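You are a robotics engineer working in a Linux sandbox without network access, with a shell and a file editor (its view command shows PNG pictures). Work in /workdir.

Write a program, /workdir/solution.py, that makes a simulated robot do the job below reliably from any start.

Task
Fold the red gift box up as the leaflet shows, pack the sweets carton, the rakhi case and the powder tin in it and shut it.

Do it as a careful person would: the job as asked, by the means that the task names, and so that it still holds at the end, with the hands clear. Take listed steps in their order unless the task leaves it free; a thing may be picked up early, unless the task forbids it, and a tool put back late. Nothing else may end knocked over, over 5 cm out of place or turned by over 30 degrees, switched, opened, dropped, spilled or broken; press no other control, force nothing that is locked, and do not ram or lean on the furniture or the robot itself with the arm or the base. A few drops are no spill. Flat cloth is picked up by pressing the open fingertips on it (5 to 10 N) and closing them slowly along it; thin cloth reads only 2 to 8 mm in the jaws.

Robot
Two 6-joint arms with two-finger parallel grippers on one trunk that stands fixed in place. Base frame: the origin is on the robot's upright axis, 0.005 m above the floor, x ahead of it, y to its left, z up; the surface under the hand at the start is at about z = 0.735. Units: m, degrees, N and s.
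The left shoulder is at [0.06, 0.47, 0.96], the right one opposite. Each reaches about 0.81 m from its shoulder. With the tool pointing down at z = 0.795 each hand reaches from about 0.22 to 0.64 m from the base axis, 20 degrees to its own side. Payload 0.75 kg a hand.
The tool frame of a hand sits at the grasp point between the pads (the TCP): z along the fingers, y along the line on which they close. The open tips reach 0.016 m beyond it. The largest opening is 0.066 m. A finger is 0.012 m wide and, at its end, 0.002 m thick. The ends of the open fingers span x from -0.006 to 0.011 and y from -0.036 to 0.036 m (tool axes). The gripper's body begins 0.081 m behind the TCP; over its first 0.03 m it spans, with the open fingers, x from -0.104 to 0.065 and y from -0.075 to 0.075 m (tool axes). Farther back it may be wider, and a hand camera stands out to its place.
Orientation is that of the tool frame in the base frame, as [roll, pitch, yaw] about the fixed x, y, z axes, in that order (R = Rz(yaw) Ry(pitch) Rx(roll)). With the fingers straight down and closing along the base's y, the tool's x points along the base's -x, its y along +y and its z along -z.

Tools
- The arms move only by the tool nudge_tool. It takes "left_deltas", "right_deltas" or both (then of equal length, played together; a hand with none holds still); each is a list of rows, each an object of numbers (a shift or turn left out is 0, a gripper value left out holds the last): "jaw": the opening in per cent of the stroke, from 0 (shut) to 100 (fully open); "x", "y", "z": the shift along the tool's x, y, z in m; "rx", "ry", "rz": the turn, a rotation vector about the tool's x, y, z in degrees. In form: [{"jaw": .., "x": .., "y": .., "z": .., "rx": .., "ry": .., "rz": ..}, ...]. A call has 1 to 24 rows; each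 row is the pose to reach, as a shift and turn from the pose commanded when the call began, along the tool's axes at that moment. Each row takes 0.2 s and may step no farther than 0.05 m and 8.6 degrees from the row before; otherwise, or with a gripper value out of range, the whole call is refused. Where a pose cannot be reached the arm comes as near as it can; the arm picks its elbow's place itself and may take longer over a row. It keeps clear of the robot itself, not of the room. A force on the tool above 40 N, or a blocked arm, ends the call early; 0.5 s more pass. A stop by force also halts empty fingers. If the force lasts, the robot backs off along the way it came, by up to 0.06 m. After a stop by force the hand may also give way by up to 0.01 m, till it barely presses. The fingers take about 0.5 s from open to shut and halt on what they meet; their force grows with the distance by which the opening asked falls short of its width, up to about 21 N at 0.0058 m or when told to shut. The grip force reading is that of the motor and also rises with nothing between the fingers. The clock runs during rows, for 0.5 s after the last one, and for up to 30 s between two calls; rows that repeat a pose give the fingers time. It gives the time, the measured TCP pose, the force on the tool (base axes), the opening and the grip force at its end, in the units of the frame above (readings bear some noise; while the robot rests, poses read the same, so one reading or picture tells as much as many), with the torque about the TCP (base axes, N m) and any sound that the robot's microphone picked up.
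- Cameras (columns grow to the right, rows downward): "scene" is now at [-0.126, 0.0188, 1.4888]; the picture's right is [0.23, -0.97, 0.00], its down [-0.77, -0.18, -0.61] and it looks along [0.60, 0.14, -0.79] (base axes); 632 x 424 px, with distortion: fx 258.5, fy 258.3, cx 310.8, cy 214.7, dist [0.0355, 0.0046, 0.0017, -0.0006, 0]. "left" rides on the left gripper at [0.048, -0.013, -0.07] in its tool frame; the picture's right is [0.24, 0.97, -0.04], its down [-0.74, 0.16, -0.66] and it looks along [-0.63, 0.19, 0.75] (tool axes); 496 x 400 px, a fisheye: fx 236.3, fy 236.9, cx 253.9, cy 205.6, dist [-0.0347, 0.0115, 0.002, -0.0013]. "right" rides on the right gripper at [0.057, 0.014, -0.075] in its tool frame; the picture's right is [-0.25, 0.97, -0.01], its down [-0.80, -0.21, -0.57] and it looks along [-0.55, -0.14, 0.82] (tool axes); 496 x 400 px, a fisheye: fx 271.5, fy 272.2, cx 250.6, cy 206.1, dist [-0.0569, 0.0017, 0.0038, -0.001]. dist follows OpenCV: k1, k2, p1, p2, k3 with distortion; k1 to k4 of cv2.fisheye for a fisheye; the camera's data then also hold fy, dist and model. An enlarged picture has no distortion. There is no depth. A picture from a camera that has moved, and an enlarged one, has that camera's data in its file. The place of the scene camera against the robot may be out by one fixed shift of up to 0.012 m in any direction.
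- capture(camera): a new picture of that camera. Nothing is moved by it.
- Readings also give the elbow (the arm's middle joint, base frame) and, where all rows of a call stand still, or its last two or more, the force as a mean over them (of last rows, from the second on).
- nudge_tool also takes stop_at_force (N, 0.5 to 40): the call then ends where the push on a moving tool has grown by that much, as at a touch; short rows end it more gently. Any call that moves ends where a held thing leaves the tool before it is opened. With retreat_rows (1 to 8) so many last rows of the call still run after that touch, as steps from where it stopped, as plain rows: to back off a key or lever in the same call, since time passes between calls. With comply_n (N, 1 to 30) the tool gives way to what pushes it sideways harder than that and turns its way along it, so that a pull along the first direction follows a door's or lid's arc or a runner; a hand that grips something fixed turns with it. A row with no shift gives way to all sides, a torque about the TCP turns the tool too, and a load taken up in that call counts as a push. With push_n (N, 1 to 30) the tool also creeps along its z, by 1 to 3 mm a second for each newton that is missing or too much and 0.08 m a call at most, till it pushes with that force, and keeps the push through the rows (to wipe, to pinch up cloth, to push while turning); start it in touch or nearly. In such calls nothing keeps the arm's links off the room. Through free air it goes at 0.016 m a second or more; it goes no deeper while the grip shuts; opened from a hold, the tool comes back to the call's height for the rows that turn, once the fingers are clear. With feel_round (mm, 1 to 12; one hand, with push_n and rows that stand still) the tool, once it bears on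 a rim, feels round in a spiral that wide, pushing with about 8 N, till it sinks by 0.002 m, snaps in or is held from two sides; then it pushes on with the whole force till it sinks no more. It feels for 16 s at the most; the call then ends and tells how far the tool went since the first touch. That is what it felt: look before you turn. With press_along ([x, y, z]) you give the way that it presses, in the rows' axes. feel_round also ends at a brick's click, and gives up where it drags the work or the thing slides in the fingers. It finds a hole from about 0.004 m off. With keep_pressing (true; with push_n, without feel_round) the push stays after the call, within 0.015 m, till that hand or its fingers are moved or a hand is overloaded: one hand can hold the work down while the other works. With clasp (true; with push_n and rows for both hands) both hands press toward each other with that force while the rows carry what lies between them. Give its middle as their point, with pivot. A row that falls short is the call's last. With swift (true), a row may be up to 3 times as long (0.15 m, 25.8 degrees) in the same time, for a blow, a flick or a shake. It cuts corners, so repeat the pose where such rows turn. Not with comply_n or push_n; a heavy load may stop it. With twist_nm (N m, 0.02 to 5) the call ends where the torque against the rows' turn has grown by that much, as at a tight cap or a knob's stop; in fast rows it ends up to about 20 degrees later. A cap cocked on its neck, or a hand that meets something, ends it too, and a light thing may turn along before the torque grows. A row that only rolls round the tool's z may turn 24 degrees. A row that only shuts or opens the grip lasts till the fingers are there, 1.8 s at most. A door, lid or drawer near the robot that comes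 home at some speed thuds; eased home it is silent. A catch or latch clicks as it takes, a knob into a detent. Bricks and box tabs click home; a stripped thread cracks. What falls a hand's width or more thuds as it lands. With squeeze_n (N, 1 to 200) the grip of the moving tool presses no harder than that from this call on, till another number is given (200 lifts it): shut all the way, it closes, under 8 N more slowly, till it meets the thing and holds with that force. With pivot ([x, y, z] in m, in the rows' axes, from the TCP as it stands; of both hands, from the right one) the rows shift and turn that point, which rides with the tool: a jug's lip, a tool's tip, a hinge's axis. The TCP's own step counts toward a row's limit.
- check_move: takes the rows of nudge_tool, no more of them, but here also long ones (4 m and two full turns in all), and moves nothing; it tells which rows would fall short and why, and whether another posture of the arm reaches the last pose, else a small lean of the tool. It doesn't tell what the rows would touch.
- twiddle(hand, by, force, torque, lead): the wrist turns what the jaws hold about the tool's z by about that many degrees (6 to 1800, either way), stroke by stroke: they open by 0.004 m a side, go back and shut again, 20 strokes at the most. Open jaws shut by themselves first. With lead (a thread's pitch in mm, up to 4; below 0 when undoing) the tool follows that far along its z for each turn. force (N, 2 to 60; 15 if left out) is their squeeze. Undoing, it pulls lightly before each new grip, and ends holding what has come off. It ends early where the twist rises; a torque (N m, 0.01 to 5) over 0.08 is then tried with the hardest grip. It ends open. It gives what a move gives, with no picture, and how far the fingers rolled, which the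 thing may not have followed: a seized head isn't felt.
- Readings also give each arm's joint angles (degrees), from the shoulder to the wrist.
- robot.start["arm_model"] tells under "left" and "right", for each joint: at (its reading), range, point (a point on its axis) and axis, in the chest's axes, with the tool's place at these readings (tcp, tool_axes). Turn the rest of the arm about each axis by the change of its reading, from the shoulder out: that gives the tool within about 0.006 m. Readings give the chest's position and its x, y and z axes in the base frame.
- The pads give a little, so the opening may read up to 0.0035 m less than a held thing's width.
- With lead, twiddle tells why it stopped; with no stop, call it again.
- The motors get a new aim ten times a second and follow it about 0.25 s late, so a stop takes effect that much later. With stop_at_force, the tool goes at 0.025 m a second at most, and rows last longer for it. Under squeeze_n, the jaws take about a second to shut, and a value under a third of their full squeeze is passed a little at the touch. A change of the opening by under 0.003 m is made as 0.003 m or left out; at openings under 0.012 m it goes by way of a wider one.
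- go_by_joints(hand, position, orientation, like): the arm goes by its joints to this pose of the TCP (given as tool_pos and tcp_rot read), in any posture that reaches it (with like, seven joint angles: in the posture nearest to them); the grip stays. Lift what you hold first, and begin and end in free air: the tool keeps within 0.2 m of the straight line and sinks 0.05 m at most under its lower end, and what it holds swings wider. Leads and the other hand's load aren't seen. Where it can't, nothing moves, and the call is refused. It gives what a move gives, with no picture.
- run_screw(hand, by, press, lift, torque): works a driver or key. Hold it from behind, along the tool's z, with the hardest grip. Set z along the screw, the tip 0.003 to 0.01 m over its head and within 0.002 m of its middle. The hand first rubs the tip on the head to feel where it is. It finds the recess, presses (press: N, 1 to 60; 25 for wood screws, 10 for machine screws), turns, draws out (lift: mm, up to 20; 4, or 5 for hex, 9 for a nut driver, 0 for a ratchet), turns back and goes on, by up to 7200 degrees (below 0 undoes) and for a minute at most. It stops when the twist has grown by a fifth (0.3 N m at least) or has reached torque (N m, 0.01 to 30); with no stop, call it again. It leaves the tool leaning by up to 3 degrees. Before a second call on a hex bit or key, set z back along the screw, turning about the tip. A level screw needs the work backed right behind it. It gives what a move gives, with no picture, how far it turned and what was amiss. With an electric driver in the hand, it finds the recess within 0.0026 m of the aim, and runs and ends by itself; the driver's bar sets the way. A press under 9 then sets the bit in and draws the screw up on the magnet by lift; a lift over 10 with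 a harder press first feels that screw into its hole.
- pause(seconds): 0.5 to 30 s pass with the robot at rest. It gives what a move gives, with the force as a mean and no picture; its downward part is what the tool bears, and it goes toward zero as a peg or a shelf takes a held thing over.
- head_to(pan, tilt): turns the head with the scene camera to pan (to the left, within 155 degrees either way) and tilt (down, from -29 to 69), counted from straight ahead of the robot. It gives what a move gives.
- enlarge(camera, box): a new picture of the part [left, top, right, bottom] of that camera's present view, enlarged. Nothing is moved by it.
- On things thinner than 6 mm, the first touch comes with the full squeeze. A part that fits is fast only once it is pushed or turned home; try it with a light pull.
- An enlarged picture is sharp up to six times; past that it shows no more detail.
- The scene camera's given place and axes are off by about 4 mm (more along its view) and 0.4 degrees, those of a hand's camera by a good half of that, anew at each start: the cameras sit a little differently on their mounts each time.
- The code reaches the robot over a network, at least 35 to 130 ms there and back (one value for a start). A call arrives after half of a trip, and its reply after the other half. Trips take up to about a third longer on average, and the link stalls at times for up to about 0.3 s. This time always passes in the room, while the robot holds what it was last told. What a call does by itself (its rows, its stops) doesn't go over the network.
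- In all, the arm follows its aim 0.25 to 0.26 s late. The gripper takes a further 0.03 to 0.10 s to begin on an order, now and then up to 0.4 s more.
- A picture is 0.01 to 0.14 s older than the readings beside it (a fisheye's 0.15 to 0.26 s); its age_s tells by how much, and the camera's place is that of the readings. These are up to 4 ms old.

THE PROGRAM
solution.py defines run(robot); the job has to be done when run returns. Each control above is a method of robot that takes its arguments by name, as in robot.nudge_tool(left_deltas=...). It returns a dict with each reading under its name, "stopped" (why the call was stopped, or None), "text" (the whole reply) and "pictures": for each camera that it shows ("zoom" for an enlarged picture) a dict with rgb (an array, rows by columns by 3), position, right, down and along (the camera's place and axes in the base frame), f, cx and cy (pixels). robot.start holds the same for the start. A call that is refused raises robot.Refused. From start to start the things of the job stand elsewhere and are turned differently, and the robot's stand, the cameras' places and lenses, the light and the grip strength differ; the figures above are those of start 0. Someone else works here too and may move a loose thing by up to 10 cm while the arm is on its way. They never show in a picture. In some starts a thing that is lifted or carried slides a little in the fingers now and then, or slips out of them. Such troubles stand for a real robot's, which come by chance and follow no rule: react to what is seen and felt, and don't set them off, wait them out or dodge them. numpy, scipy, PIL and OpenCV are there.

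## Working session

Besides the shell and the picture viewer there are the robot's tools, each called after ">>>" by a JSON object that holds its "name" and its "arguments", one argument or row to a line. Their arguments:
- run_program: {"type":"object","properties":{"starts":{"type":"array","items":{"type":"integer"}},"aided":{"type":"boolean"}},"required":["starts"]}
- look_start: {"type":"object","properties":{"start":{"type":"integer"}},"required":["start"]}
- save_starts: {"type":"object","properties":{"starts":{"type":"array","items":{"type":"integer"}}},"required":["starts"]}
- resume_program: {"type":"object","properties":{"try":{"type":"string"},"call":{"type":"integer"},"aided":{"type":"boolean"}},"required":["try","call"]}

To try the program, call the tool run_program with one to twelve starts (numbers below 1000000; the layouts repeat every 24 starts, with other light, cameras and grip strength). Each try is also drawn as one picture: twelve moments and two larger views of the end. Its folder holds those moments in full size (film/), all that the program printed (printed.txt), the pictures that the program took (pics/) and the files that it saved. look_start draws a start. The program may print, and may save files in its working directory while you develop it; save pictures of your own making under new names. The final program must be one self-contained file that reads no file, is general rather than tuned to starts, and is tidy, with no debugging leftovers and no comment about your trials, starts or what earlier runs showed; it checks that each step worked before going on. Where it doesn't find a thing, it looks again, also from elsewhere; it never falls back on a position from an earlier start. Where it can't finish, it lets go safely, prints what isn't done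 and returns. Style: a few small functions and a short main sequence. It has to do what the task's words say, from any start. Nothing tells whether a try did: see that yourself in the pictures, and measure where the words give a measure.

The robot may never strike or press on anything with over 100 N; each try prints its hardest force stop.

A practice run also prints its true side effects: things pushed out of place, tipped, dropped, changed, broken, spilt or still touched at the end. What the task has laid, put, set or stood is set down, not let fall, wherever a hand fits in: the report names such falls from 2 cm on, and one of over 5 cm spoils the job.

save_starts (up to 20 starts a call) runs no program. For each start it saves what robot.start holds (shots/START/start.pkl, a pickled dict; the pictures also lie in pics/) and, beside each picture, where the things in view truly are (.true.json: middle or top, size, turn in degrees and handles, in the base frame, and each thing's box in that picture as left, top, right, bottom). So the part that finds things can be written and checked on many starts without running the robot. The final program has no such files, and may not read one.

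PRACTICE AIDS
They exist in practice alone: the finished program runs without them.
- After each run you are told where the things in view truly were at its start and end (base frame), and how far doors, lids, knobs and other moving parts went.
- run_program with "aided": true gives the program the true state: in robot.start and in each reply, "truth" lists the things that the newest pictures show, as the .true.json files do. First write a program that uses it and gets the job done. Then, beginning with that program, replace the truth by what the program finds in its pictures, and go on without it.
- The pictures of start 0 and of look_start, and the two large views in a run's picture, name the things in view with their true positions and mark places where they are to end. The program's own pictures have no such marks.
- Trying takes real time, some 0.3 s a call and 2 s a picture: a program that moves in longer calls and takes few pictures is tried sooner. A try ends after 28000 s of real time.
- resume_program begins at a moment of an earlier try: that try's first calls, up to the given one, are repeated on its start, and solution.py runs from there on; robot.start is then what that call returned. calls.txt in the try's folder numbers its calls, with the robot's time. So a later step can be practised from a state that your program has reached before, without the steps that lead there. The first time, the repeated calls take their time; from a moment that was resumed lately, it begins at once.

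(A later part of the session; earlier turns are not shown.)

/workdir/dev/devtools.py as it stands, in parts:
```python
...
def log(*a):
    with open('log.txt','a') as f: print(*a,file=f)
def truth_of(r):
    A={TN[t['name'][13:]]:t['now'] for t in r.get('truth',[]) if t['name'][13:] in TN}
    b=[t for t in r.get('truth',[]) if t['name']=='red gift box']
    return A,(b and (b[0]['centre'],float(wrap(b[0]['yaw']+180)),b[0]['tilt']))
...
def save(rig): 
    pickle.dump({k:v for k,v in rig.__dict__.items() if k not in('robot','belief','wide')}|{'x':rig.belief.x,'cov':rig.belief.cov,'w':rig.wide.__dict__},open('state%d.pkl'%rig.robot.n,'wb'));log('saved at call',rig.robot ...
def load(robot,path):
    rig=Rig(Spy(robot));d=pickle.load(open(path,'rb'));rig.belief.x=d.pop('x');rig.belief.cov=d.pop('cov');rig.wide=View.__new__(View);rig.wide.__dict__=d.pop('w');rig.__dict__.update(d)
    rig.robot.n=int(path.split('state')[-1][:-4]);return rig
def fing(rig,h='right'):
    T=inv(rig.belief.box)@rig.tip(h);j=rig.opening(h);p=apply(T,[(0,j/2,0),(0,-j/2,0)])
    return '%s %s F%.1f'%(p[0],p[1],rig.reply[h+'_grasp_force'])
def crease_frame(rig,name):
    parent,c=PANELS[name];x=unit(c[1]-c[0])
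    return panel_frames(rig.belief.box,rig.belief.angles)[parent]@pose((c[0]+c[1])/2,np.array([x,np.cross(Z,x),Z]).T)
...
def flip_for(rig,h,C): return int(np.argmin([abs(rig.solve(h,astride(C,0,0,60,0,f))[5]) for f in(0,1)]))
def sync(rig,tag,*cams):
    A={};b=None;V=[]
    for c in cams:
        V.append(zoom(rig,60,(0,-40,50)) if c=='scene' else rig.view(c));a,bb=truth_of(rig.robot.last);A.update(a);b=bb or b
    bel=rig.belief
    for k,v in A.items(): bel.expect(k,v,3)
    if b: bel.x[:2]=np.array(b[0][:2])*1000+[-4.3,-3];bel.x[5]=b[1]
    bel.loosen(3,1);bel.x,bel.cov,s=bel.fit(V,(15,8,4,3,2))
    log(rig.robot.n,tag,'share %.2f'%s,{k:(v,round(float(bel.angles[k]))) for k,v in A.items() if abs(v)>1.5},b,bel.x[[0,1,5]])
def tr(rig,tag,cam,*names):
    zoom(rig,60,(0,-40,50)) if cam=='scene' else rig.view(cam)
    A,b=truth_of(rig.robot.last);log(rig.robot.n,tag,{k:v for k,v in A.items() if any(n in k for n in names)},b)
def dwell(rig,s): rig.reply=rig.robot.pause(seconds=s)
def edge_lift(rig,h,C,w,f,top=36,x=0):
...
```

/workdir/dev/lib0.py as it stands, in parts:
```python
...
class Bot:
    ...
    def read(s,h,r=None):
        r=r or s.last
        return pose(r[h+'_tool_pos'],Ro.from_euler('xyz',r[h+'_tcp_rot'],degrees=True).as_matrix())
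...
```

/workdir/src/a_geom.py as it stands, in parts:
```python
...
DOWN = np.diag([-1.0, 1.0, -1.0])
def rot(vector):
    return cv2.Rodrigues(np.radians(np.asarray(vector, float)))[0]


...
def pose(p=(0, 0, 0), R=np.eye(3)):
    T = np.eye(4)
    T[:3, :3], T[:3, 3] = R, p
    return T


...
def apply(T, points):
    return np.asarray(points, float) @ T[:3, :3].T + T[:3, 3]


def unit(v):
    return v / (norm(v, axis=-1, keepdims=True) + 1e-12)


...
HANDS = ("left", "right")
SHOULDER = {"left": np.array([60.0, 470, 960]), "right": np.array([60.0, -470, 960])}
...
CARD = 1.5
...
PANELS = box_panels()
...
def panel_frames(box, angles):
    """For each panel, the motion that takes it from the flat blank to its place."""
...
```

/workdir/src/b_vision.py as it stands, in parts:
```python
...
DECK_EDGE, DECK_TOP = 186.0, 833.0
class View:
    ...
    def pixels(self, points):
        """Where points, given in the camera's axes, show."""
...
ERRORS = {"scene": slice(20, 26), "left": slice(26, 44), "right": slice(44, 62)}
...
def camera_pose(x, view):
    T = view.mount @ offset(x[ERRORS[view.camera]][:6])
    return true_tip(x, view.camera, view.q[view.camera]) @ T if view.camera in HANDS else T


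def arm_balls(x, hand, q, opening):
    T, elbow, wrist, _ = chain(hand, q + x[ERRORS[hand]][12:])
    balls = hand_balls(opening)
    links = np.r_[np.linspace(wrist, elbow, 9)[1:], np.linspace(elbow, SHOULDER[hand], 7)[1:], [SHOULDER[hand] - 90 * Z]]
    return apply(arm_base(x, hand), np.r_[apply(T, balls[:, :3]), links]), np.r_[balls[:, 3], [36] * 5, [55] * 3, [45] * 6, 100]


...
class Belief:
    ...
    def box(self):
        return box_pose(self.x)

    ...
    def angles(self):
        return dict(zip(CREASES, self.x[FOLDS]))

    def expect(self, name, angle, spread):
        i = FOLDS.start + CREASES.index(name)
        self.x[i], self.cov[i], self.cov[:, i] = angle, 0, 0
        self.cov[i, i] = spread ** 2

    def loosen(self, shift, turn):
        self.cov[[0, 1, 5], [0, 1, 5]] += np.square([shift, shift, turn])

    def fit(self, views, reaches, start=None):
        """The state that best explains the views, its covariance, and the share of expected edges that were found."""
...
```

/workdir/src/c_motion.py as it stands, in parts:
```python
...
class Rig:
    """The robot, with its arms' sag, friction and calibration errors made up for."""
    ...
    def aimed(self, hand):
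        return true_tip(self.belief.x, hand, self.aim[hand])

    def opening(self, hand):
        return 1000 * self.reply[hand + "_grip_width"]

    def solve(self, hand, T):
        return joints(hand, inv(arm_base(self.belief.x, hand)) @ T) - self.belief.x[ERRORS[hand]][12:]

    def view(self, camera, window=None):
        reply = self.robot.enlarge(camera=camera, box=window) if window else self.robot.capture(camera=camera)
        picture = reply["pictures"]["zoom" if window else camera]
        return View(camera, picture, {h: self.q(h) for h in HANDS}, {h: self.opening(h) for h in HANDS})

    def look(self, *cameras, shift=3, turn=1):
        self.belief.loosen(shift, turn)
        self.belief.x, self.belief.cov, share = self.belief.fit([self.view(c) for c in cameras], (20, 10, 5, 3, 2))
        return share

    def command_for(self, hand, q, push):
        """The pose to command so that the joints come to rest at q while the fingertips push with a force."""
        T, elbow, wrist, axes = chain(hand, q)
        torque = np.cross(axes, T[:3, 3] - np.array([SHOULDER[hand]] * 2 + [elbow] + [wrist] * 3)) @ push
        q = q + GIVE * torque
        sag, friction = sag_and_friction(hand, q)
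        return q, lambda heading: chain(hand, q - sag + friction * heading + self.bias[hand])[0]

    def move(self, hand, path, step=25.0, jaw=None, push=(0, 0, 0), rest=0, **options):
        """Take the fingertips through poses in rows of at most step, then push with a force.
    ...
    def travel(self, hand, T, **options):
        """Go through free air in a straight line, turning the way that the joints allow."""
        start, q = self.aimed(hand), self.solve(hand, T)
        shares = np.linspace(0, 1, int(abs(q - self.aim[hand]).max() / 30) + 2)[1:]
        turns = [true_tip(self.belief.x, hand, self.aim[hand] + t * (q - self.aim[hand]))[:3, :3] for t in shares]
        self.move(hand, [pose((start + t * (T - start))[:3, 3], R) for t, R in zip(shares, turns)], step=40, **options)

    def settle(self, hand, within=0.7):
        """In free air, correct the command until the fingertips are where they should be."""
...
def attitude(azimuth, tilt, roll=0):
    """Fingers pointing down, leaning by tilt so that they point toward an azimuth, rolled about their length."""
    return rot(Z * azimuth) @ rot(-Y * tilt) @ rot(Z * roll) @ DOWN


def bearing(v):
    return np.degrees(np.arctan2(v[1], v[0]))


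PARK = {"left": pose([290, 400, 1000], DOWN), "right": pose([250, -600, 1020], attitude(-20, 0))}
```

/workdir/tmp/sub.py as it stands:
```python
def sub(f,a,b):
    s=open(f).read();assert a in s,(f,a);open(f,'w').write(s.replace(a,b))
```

View /workdir/tmp/m.png

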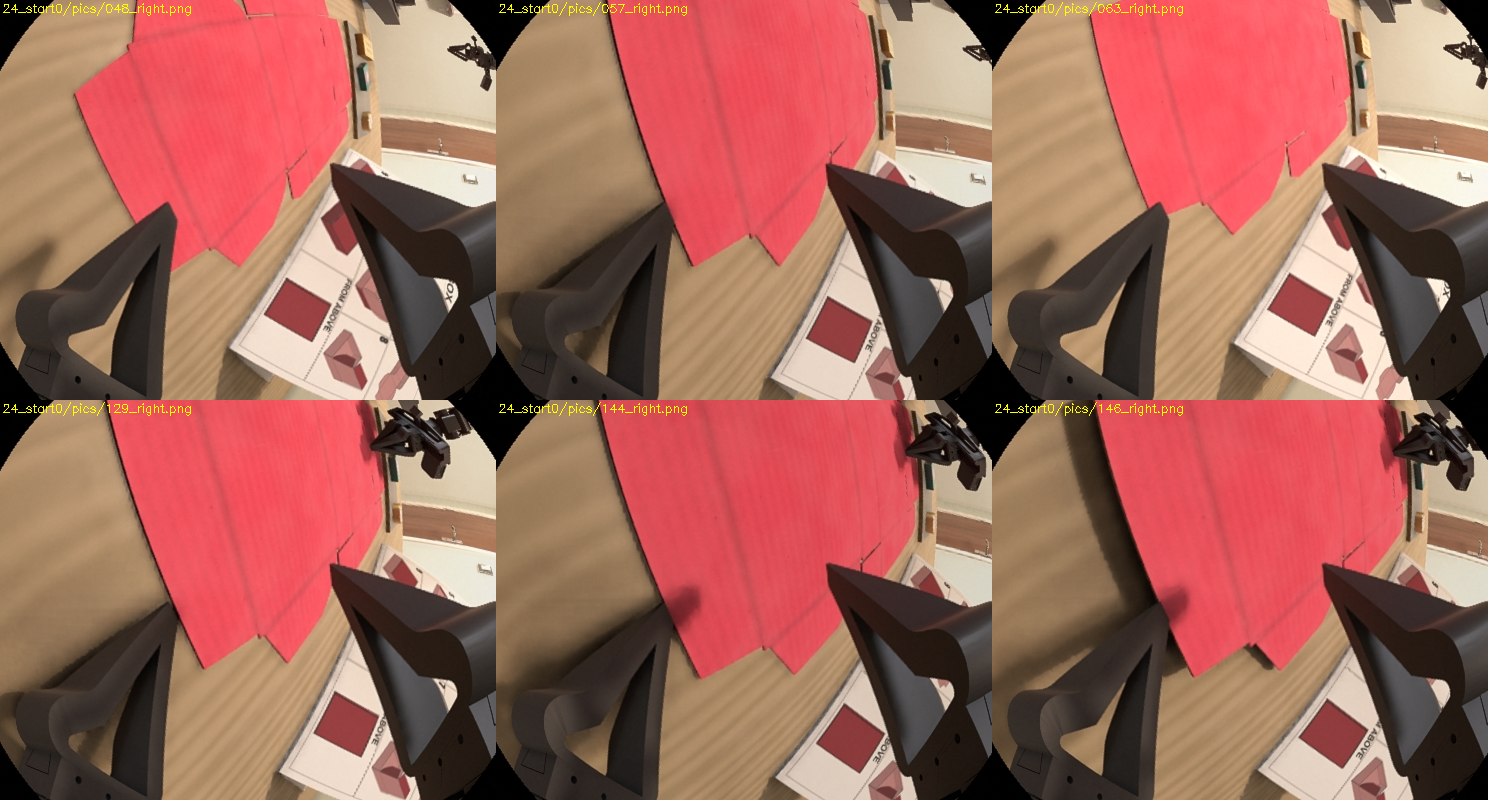

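```bash
cd /workdir
python3 - <<'E'
import sys;sys.path.insert(0,'tmp')
from sub import sub
f='src/c_motion.py'
s=open(f).read()
a=s.index('    def look(self');b=s.index('    def command_for(')
s=s[:a]+'''    def overview(self, middle=(0, -55, 25), half=64):
        """An enlarged picture from the head, centred on a point of the box frame."""
        u, v = self.wide.pixels(apply(inv(camera_pose(self.belief.x, self.wide)) @ self.belief.box, middle))
        height, width = self.wide.rgb.shape[:2]
        u, v = int(np.clip(u, 1.5 * half, width - 1.5 * half)), int(np.clip(v, half, height - half))
        return self.view("scene", [u - 3 * half // 2, v - half, u + 3 * half // 2, v + half])

    def look(self, *cameras, shift=4, turn=2):
        """Update the belief from new pictures; returns the share of the box's expected edges that they show."""
        belief = self.belief
        views = [self.overview() if camera == "scene" else self.view(camera) for camera in cameras]
        belief.loosen(shift, turn, [hand for hand in HANDS if hand in cameras])
        start = belief.fit(views[:1], (30, 15, 8, 4))[0] if len(views) > 1 else None
        belief.x, belief.cov, share = belief.fit(views, (24, 16, 10, 5, 3, 2), start)
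        return share

    def room(self, hand, T, opening=66):
        """The least margin that a pose leaves to the joints' ends, the robot's body and the leaflet."""
        q, x = self.solve(hand, T), self.belief.x
        other = HANDS[hand == "left"]
        centres, radii = arm_balls(x, hand, q, opening)
        others, other_radii = arm_balls(x, other, self.aim[other], self.opening(other))
        centres, radii = centres[:-7], radii[:-7]
        deck = np.c_[centres[:, 0] - DECK_EDGE, centres[:, 2] - DECK_TOP]
        margins = {"reach": (q[2] - 32) * 1.5, "shoulder": (68 - q[1]) * 5, "elbow": (170 - q[2]) * 3,
                   "wrist": min(q[4] - 14, 122 - q[4]) * 2, "roll": 168 - abs(q[[3, 5]]).max(),
                   "deck": (norm(np.maximum(deck, 0), axis=1) + np.minimum(deck.max(1), 0) - radii).min() + 5,
                   "arm": (norm(centres[:, None] - others, axis=2) - radii[:, None] - other_radii).min() - 12}
        self.why = min(margins, key=margins.get)
        return min(margins.values())

    def roomiest(self, hand, options, poses):
        """Of some options, the one whose poses leave the most room."""
        def merit(option):
            path = poses(option)
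            return min(30, *[self.room(hand, T) for T in path]) - abs(self.solve(hand, path[0]) - self.aim[hand])[5] / 100

        return max(options, key=merit)

    def wait(self, seconds):
        self.reply = self.robot.pause(seconds=seconds)

    def rise(self, hand, height, **options):
        T = self.aimed(hand)
        T[2, 3] = max(T[2, 3], self.belief.x[2] + height)
        self.move(hand, [T], **options)

'''+s[b:]
open(f,'w').write(s)
sub('src/b_vision.py','''    def loosen(self, shift, turn):
        self.cov[[0, 1, 5], [0, 1, 5]] += np.square([shift, shift, turn])
''','''    def loosen(self, shift, turn, hands=()):
        self.cov[[0, 1, 5], [0, 1, 5]] += np.square([shift, shift, turn])
        for hand in hands:
            i = np.r_[ERRORS[hand]][6:]
            self.cov[i, i] += np.square([0.3] * 3 + [0.02] * 3 + [0.05, 0.05, 0.05, 0.15, 0.15, 0.15])
''')
s=open('dev/devtools.py').read()
a=s.index('def crease_frame');b=s.index('def sync(');c=s.index('def dwell')
s=s[:a]+s[b:c]+'''
_look,_view=Rig.look,Rig.view
SEEN=[]
def view2(rig,*a):
    v=_view(rig,*a);d=dict(v.__dict__);d.pop('rgb');SEEN.append((d,truth_of(rig.robot.last)));return v
def look2(rig,*cams,**k):
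    SEEN.clear();bel=rig.belief;x,cov=bel.x.copy(),bel.cov.copy();t=time.process_time();s=_look(rig,*cams,**k)
    pickle.dump(dict(x=x,cov=cov,seen=SEEN,k=k,cams=cams,out=bel.x),open('look%03d.pkl'%rig.robot.n,'wb'))
    A={};b=None
    for d,(a,bb) in SEEN: A.update(a);b=bb or b
    log('   look',rig.robot.n,'%.2f'%s,bel.x[[0,1,5]],b and (b[0][:2],b[1]),' '.join('%s %.0f/%s'%(n,v,A.get(n,'?')) for n,v in bel.angles.items() if abs(v)>2 or abs(A.get(n,0))>2),'%.1fs'%(time.process_time()-t))
    return s
Rig.look,Rig.view=look2,view2
'''
open('dev/devtools.py','w').write(s)
E
cat > src/d_fold.py <<'E'

# ---------------------------------------------------------------- folding

SET = 0.6
DWELL = 7


def crease_frame(belief, name):
    """Origin on the middle of a crease, y away from the parent panel in its plane, z out of its inner face."""
    parent, corners = PANELS[name]
    along = unit(corners[1] - corners[0])
    return panel_frames(belief.box, belief.angles)[parent] @ pose(corners[:2].mean(0), np.c_[along, np.cross(Z, along), Z])


def depth(name):
    corners = PANELS[name][1]
    return (np.cross(unit(corners[1] - corners[0]), corners - corners[0]) @ Z).max()


def astride(frame, point, opening, tilt=0, flip=0):
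    """Jaws across a frame's x axis with the inner fingertip on a point (the outer one for a negative opening)."""
    return frame @ pose(point, rot(X * tilt)) @ pose(Y * opening / 2, rot(Z * 180 * flip) @ DOWN)


def lift_edge(rig, name):
    """Pinch between a flat panel's edge and its parent's face and rock the hand, until the panel stays half up."""
    hand, width, down = "right", depth(name), -12 * Z

    def at(tilt, opening, height=0, way=None):
        return astride(crease_frame(rig.belief, name), (0, -7, CARD / 2 + height), opening, tilt, flip if way is None else way)

    flip = rig.roomiest(hand, (0, 1), lambda way: [at(tilt, 66, 0, way) for tilt in (0, 20, 38)])
    rig.rise(hand, 75)
    rig.travel(hand, at(0, 66, 75), jaw=66)
    rig.move(hand, [at(0, 66, 45)], rest=1)
    rig.look("scene", hand)
    span = width + 7
    rig.move(hand, [at(-1.4, span + 7, 12)], jaw=span + 7)
    rig.move(hand, [at(-1.4, span + 7, 5)], step=5)
    rig.settle(hand)
    rig.move(hand, [at(-1.4, span + 7)], step=3, push=down);log(fing(rig))
    rig.move(hand, [at(-1.4, span)], step=3, push=down, jaw=span - 9, squeeze_n=5, rest=4);log(fing(rig))
    rig.move(hand, [at(14, span), at(28, span - 1)], step=3, push=down);log(fing(rig))
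    if rig.opening(hand) < span - 6:
        rig.move(hand, [at(28, span, 15)])
        rig.belief.expect(name, 3, 6)
        return False
    rig.wait(4);tr(rig,'peak1',hand,name)
    rig.move(hand, [at(28, span + 7)], step=3, push=down, jaw=span + 7, rest=1)
    rig.move(hand, [at(14, span + 7), at(1, span + 7)], step=6, push=down);tr(rig,'set1',hand,name)
    rig.move(hand, [at(1, span - 2)], step=3, push=down, jaw=span - 18, squeeze_n=5, rest=4);log(fing(rig))
    rig.move(hand, [at(19, span - 3), at(38, span - 6)], step=5, push=down);log(fing(rig))
    rig.wait(5);tr(rig,'peak2',hand,name)
    rig.move(hand, [at(38, span + 3)], step=3, push=down, jaw=span + 3, rest=1)
    rig.move(hand, [at(38, span + 3, 25), at(0, 66, 60)], rest=1)
    rig.belief.expect(name, 30, 6)
    rig.look(hand)
    return True


def push_over(rig, name, peak):
    """Sweep a half raised panel past upright with the outer finger, and wait for the crease to take a set."""
    hand, width, frame, start = "right", depth(name), crease_frame(rig.belief, name), rig.belief.angles[name]

    def at(angle, radius, below, way=None):
        point = rot(X * angle) @ (Y * radius) - Z * below
        return astride(frame, point, -40, 0, flip if way is None else way)

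    flip = rig.roomiest(hand, (0, 1), lambda way: [at(start, width, 15, way)])
    rig.rise(hand, 75)
    rig.travel(hand, at(start, width + 8, -50), jaw=40, squeeze_n=200)
    rig.move(hand, [at(start, width + 8, 22)], step=15)
    path = [at(angle, width - 1, np.interp(angle, (start, 90), (18, 9))) for angle in np.linspace(start, 90, 7)]
    rig.move(hand, path + [at(angle, width - 9, 0) for angle in np.linspace(100, peak, 5)], step=9)
    rig.wait(DWELL);tr(rig,'peak',hand,name)
    rig.move(hand, [at(110, width - 9, 0), at(85, width - 7, 0), at(80, width + 30, 0)], step=15, rest=1)
    rig.belief.expect(name, SET * peak - 2, 6)
    rig.look(hand)


def hold(rig, hand, point, force=12):
    """Press two fingertips on a point of the box frame."""
    target = apply(rig.belief.box, point)
    azimuth = bearing(target - SHOULDER[hand])
    R = rig.roomiest(hand, [attitude(azimuth, tilt) for tilt in (25, 35, 45)], lambda R: [pose(target, R)])
    rig.travel(hand, pose(target + 80 * Z, R), jaw=66, squeeze_n=200)
    rig.move(hand, [pose(target + 12 * Z, R)])
    rig.move(hand, [pose(target, R)], step=4, push=-force * Z)


def park(rig, hand):
    rig.rise(hand, 150)
    rig.travel(hand, PARK[hand])


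def slide(rig, goal):
    """Drag the box to another pose with two fingertips on its floor."""
    hand = "right"

    def at(box, height, roll):
        return box @ pose((0, -30, CARD + height), attitude(roll, 0))

    start = rig.belief.box
    roll = rig.roomiest(hand, (0, 90, 180, 270), lambda roll: [at(start, 0, roll), at(goal, 0, roll)])
    rig.rise(hand, 90)
    rig.travel(hand, at(start, 90, roll), jaw=66, squeeze_n=200)
    rig.move(hand, [at(start, 10, roll)])
    rig.move(hand, [at(start, 0, roll)], step=4, push=-8 * Z)
    rig.move(hand, [at(goal, 0, roll)], step=9, push=-8 * Z)
    rig.move(hand, [at(goal, 8, roll)], step=4)
    rig.rise(hand, 100, rest=1)
    rig.belief.x[[0, 1, 5]] = *goal[:2, 3], bearing(goal[:3, 0])
    rig.look("scene", hand, shift=10, turn=4)


def turn_ear(rig, name, peak):
    """Pinch an upright ear from above and roll the hand about its crease."""
    hand, start = "right", rig.belief.angles[name]
    side, end = np.sign(PANELS[name][1][2, :2])

    def at(angle, height, way=None):
        hinge = np.array([side * (91 + 28 / np.tan(np.radians(rig.belief.angles[PANELS[name][0]]))), end * 72.3, height])
        return rig.belief.box @ pose(hinge, rot(Z * side * end * angle)) @ pose(Y * end * 38, attitude(flip if way is None else way, 0))

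    flip = rig.roomiest(hand, (90, -90), lambda way: [at(angle, 28, way) for angle in np.linspace(start, peak, 12)])
    rig.rise(hand, 75)
    rig.travel(hand, at(start, 75), jaw=30, rest=1)
    rig.look(hand)
    rig.move(hand, [at(start, 28)], step=15)
    rig.move(hand, [at(start, 28)], jaw=0, squeeze_n=8, rest=3)
    rig.move(hand, [at(angle, 28) for angle in np.linspace(start, peak, 20)], step=10)
    rig.wait(DWELL);tr(rig,'peak',hand,name,'side')
    rig.move(hand, [at(angle, 28) for angle in np.linspace(peak, SET * peak, 8)], step=10)
    rig.move(hand, [at(SET * peak, 28)], jaw=25, rest=1)
    rig.rise(hand, 80, rest=1)
    rig.belief.expect(name, SET * peak, 8)
    rig.belief.expect(PANELS[name][0], rig.belief.angles[PANELS[name][0]], 3)
    rig.look("scene", hand, shift=6, turn=4)
E
cat > dev/e3.py <<'E'
def run(robot):
    rig=load(robot,'/workdir/runs/007_start0/state34.pkl');h='right'
    slide(rig,pose([388,-230,rig.belief.x[2]]));save(rig)
    for n in('near side','far side'):
        for i in range(3):
            log(n,i)
            if lift_edge(rig,n): break
    save(rig)
    hold(rig,'left',(0,155,CARD))
    for n in('far side','near side'): push_over(rig,n,146)
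    park(rig,'left');save(rig)
    for n in('near front ear','far front ear'): turn_ear(rig,n,142)
    save(rig)
E
./mk dev/e3.py
```

```text
(no output)
```

>>> {"name": "resume_program", "arguments": {
  "try": "007_start0",
  "call": 34,
  "aided": true
}}

```text
start 0: the program ran to its end; ended at 285 s after 139 calls; force stops 0; side effects: gift right back ear is still touched; picture: runs/025_start0/film.png
truly, at the start (base frame, m): red gift box middle [0.392, -0.141, 0.736], turned -170.0 degrees; sweets carton middle [0.325, 0.17, 0.755], turned 86.0 degrees; red gift box inside top [0.392, -0.143, 0.737], turned -170.0 degrees; rakhi case middle [0.399, 0.114, 0.754], turned 105.0 degrees; powder tin middle [0.504, 0.105, 0.755], turned 9.0 degrees; small project board middle [0.41, 0.135, 0.741], turned 84.0 degrees; red gift box back wall middle [0.41, -0.241, 0.736], turned to 0.0 degrees (shut 90.0, open 0.0); red gift box inner wall middle [0.364, 0.013, 0.736], turned to -0.0 degrees (shut 90.0, open 0.0); red gift box lid middle [0.427, -0.336, 0.736], turned to -0.0 degrees (shut 90.0, open 0.0); red gift box wall top middle [0.369, -0.014, 0.736], turned to -0.1 degrees (shut 90.0, open 0.0); red gift box left back ear middle [0.524, -0.219, 0.736], turned to 0.0 degrees (shut 90.0, open 0.0); red gift box right back ear middle [0.295, -0.26, 0.736], turned to 0.0 degrees (shut 90.0, open 0.0); red gift box front wall middle [0.374, -0.042, 0.736], turned to 0.0 degrees (shut 90.0, open 0.0); red gift box left side middle [0.507, -0.121, 0.736], turned to 0.1 degrees (shut 90.0, open 0.0); red gift box left lid wing middle [0.533, -0.321, 0.736], turned to 0.0 degrees (shut 90.0, open 0.0); red gift box right side middle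 [0.277, -0.162, 0.736], turned to -0.0 degrees (shut 90.0, open 0.0)
truly, at the end (base frame, m): red gift box middle [0.279, -0.257, 0.737], turned 103.0 degrees; sweets carton middle [0.324, 0.17, 0.754], turned 85.0 degrees; red gift box inside top [0.278, -0.257, 0.738], turned 103.0 degrees; rakhi case middle [0.398, 0.113, 0.753], turned 105.0 degrees; powder tin middle [0.504, 0.104, 0.753], turned 9.0 degrees; red gift box right front ear middle [0.358, -0.149, 0.762], turned to 9.4 degrees (shut 90.0, open 0.0); red gift box inner wall middle [0.432, -0.221, 0.736], turned to 0.2 degrees (shut 90.0, open 0.0); red gift box wall top middle [0.405, -0.228, 0.736], turned to 0.0 degrees (shut 90.0, open 0.0); red gift box front wall middle [0.377, -0.234, 0.736], turned to 0.2 degrees (shut 90.0, open 0.0); red gift box right side middle [0.258, -0.167, 0.762], turned to 87.0 degrees (shut 90.0, open 0.0); red gift box left front ear middle [0.404, -0.347, 0.741], turned to 1.2 degrees (shut 90.0, open 0.0); gift box leaflet middle [0.689, -0.181, 0.868], turned -75.0 degrees; red gift box right back ear middle [0.182, -0.21, 0.764], turned to 63.7 degrees (shut 90.0, open 0.0); small project board middle [0.409, 0.134, 0.74], turned 83.0 degrees; red gift box left side middle [0.306, -0.371, 0.741], turned to 8.8 degrees (shut 90.0, open 0.0); red gift box back wall middle [0.181, -0.28, 0.736], turned to -1.9 degrees (shut 90.0, open 0.0)
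truly, parts that move: red gift box back wall turns from 90 (shut) to 0 (open) degrees: 0 at the start, -2.1 to 1.4 on the way, -1.9 at the end; red gift box inner wall turns from 90 (shut) to 0 (open) degrees: -0 at the start, -0 to 1.4 on the way, 0.2 at the end; red gift box lid turns from 90 (shut) to 0 (open) degrees: -0 at the start, -0.1 to -0 on the way, 0 at the end; red gift box wall top turns from 90 (shut) to 0 (open) degrees: -0.1 at the start, -0.2 to 0.4 on the way, 0 at the end; red gift box left back ear turns from 90 (shut) to 0 (open) degrees: 0 at the start, -0.1 to 0.2 on the way, 0.2 at the end; red gift box right back ear turns from 90 (shut) to 0 (open) degrees: 0 at the start, -6.3 to 95.4 on the way, 63.7 at the end; red gift box front wall turns from 90 (shut) to 0 (open) degrees: 0 at the start, -0.5 to 0.2 on the way, 0.2 at the end; red gift box left side turns from 90 (shut) to 0 (open) degrees: 0.1 at the start, -0 to 43.4 on the way, 8.8 at the end
```

```bash
cd /workdir && cat $(ls -d runs/*|tail -1)/log.txt
```

```text
   look 43 0.17 [ 392.7 -225.3    6.9] ([0.391, -0.181], 10.0)  0.2s
saved at call 43
near side 0
   look 48 0.29 [ 392.8 -225.1    8.8] ([0.391, -0.181], 10.0)  0.1s
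[-151.1   -2.2   -0.6] [-85.6  -2.5   0.6] F0.0
[-142.1   -2.2   -0.1] [-85.8  -2.5   0.9] F6.0
[-129.2   -1.7   24.5] [-85.9  -1.8   1.6] F0.2
near side 1
   look 62 0.30 [ 392.1 -224.4    9.6] ([0.39, -0.181], 10.0)  0.1s
[-149.5    0.4   -1.2] [-83.4   1.1   0.7] F0.1
[-142.7    0.4   -0.8] [-84.    0.9   0.8] F6.1
[-134.5    0.8   27.8] [-84.    1.2   1.5] F5.5
72 peak1 {'near side': 34.1} ([0.389, -0.181, 0.736], 10.0, 0)
75 set1 {'near side': 14.8} ([0.39, -0.181, 0.736], 10.0, 0)
[-140.8    0.7    1.8] [-84.8   1.1   0.8] F4.2
[-126.     1.2   33.8] [-84.5   1.5   1.8] F4.6
79 peak2 {'near side': 56.7} ([0.389, -0.181, 0.736], 10.0, 0)
   look 82 0.54 [ 392.9 -224.1   10.5] ([0.39, -0.181], 10.0) near side 29/29.8 0.1s
far side 0
   look 87 0.25 [ 391.6 -222.2    9.7] ([0.39, -0.181], 10.0) near side 31/29.8 0.1s
[82.8 -1.5  0.5] [148.5  -1.5  -1.5] F0.1
[82.5 -2.   0.7] [142.   -2.1  -0.9] F3.1
[84.4 -2.2  1.5] [128.5  -2.1  24.4] F0.0
far side 1
   look 101 0.27 [ 392.2 -221.     9.2] ([0.39, -0.181], 10.0) far side 4/5.2 near side 31/29.8 0.1s
[83.8 -1.2  0.5] [149.6  -0.8  -1. ] F0.0
[83.7 -1.2  0.8] [142.1  -1.   -0.6] F3.7
[84.8 -2.4  1.8] [129.9  -2.3  25.7] F0.1
far side 2
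   look 115 0.24 [ 386.5 -221.7    8.8] ([0.384, -0.183], 9.0) far side 10/13.0 near side 31/29.8 0.1s
[82.6 -0.7  0.5] [148.1  -0.7  -1. ] F0.0
[83.4 -0.6  0.8] [140.4  -0.6  -0.5] F4.3
[85.3 -1.3  1.7] [130.2  -1.5  25.3] F2.0
saved at call 124
133 peak {'far side': 8.7} ([0.388, -0.183, 0.736], 9.0, 0)
   look 135 0.21 [ 390.3 -220.3    8.9] ([0.388, -0.183], 9.0) far side 85/8.7 near side 31/29.6 0.1s
141 peak {'near side': 142.1} ([0.388, -0.183, 0.736], 9.0, 0)
   look 143 0.42 [ 386.7 -221.5    8.9] ([0.388, -0.183], 9.0) far side 85/8.7 near side 88/83.5 0.1s
saved at call 145
   look 148 0.26 [ 389.  -221.4    8.6] ([0.387, -0.18], 9.0) far side 85/8.7 near side 88/83.4 0.1s
154 peak {'near front ear': 32.7, 'near side': 88.5, 'far side': 8.7} ([0.234, -0.262, 0.737], -102.0, 1)
   look 159 0.09 [ 393.3 -220.     8.4] ([0.279, -0.257], -77.0) far side 85/8.8 near side 88/88.3 near front ear 89/9.4 near back ear 0/63.5 0.1s
   look 162 0.03 [ 393.1 -218.8    8.2] ([0.279, -0.257], -77.0) far side 85/8.8 near side 88/87.9 near front ear 89/9.4 near back ear 0/63.5 0.1s
168 peak {'far front ear': 1.2, 'near side': 87.3, 'far side': 8.8} ([0.279, -0.257, 0.737], -77.0, 0)
   look 173 0.06 [ 398.  -217.7    8.9] ([0.279, -0.257], -77.0) far side 85/8.8 far front ear 82/1.2 near side 89/87.0 near front ear 89/9.4 near back ear 0/63.7 0.1s
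saved at call 173
```

```bash
cd /workdir && ls && wc -l src/*.py dev/*.py && cat mk
```

```text
dev
mk
pics
runs
shots
solution.py
src
start0
tmp
  184 src/a_geom.py
  196 src/b_vision.py
  195 src/c_motion.py
  138 src/d_fold.py
   66 dev/devtools.py
   26 dev/e1.py
   20 dev/e2.py
   13 dev/e3.py
   16 dev/e4.py
   25 dev/kin0.py
   50 dev/lib0.py
   47 dev/vis0.py
  976 total
#!/bin/bash
cat src/*.py dev/devtools.py "$@" > solution.py; python3 -c "import ast;ast.parse(open('/workdir/solution.py').read());exec(open('/workdir/solution.py').read())"
```

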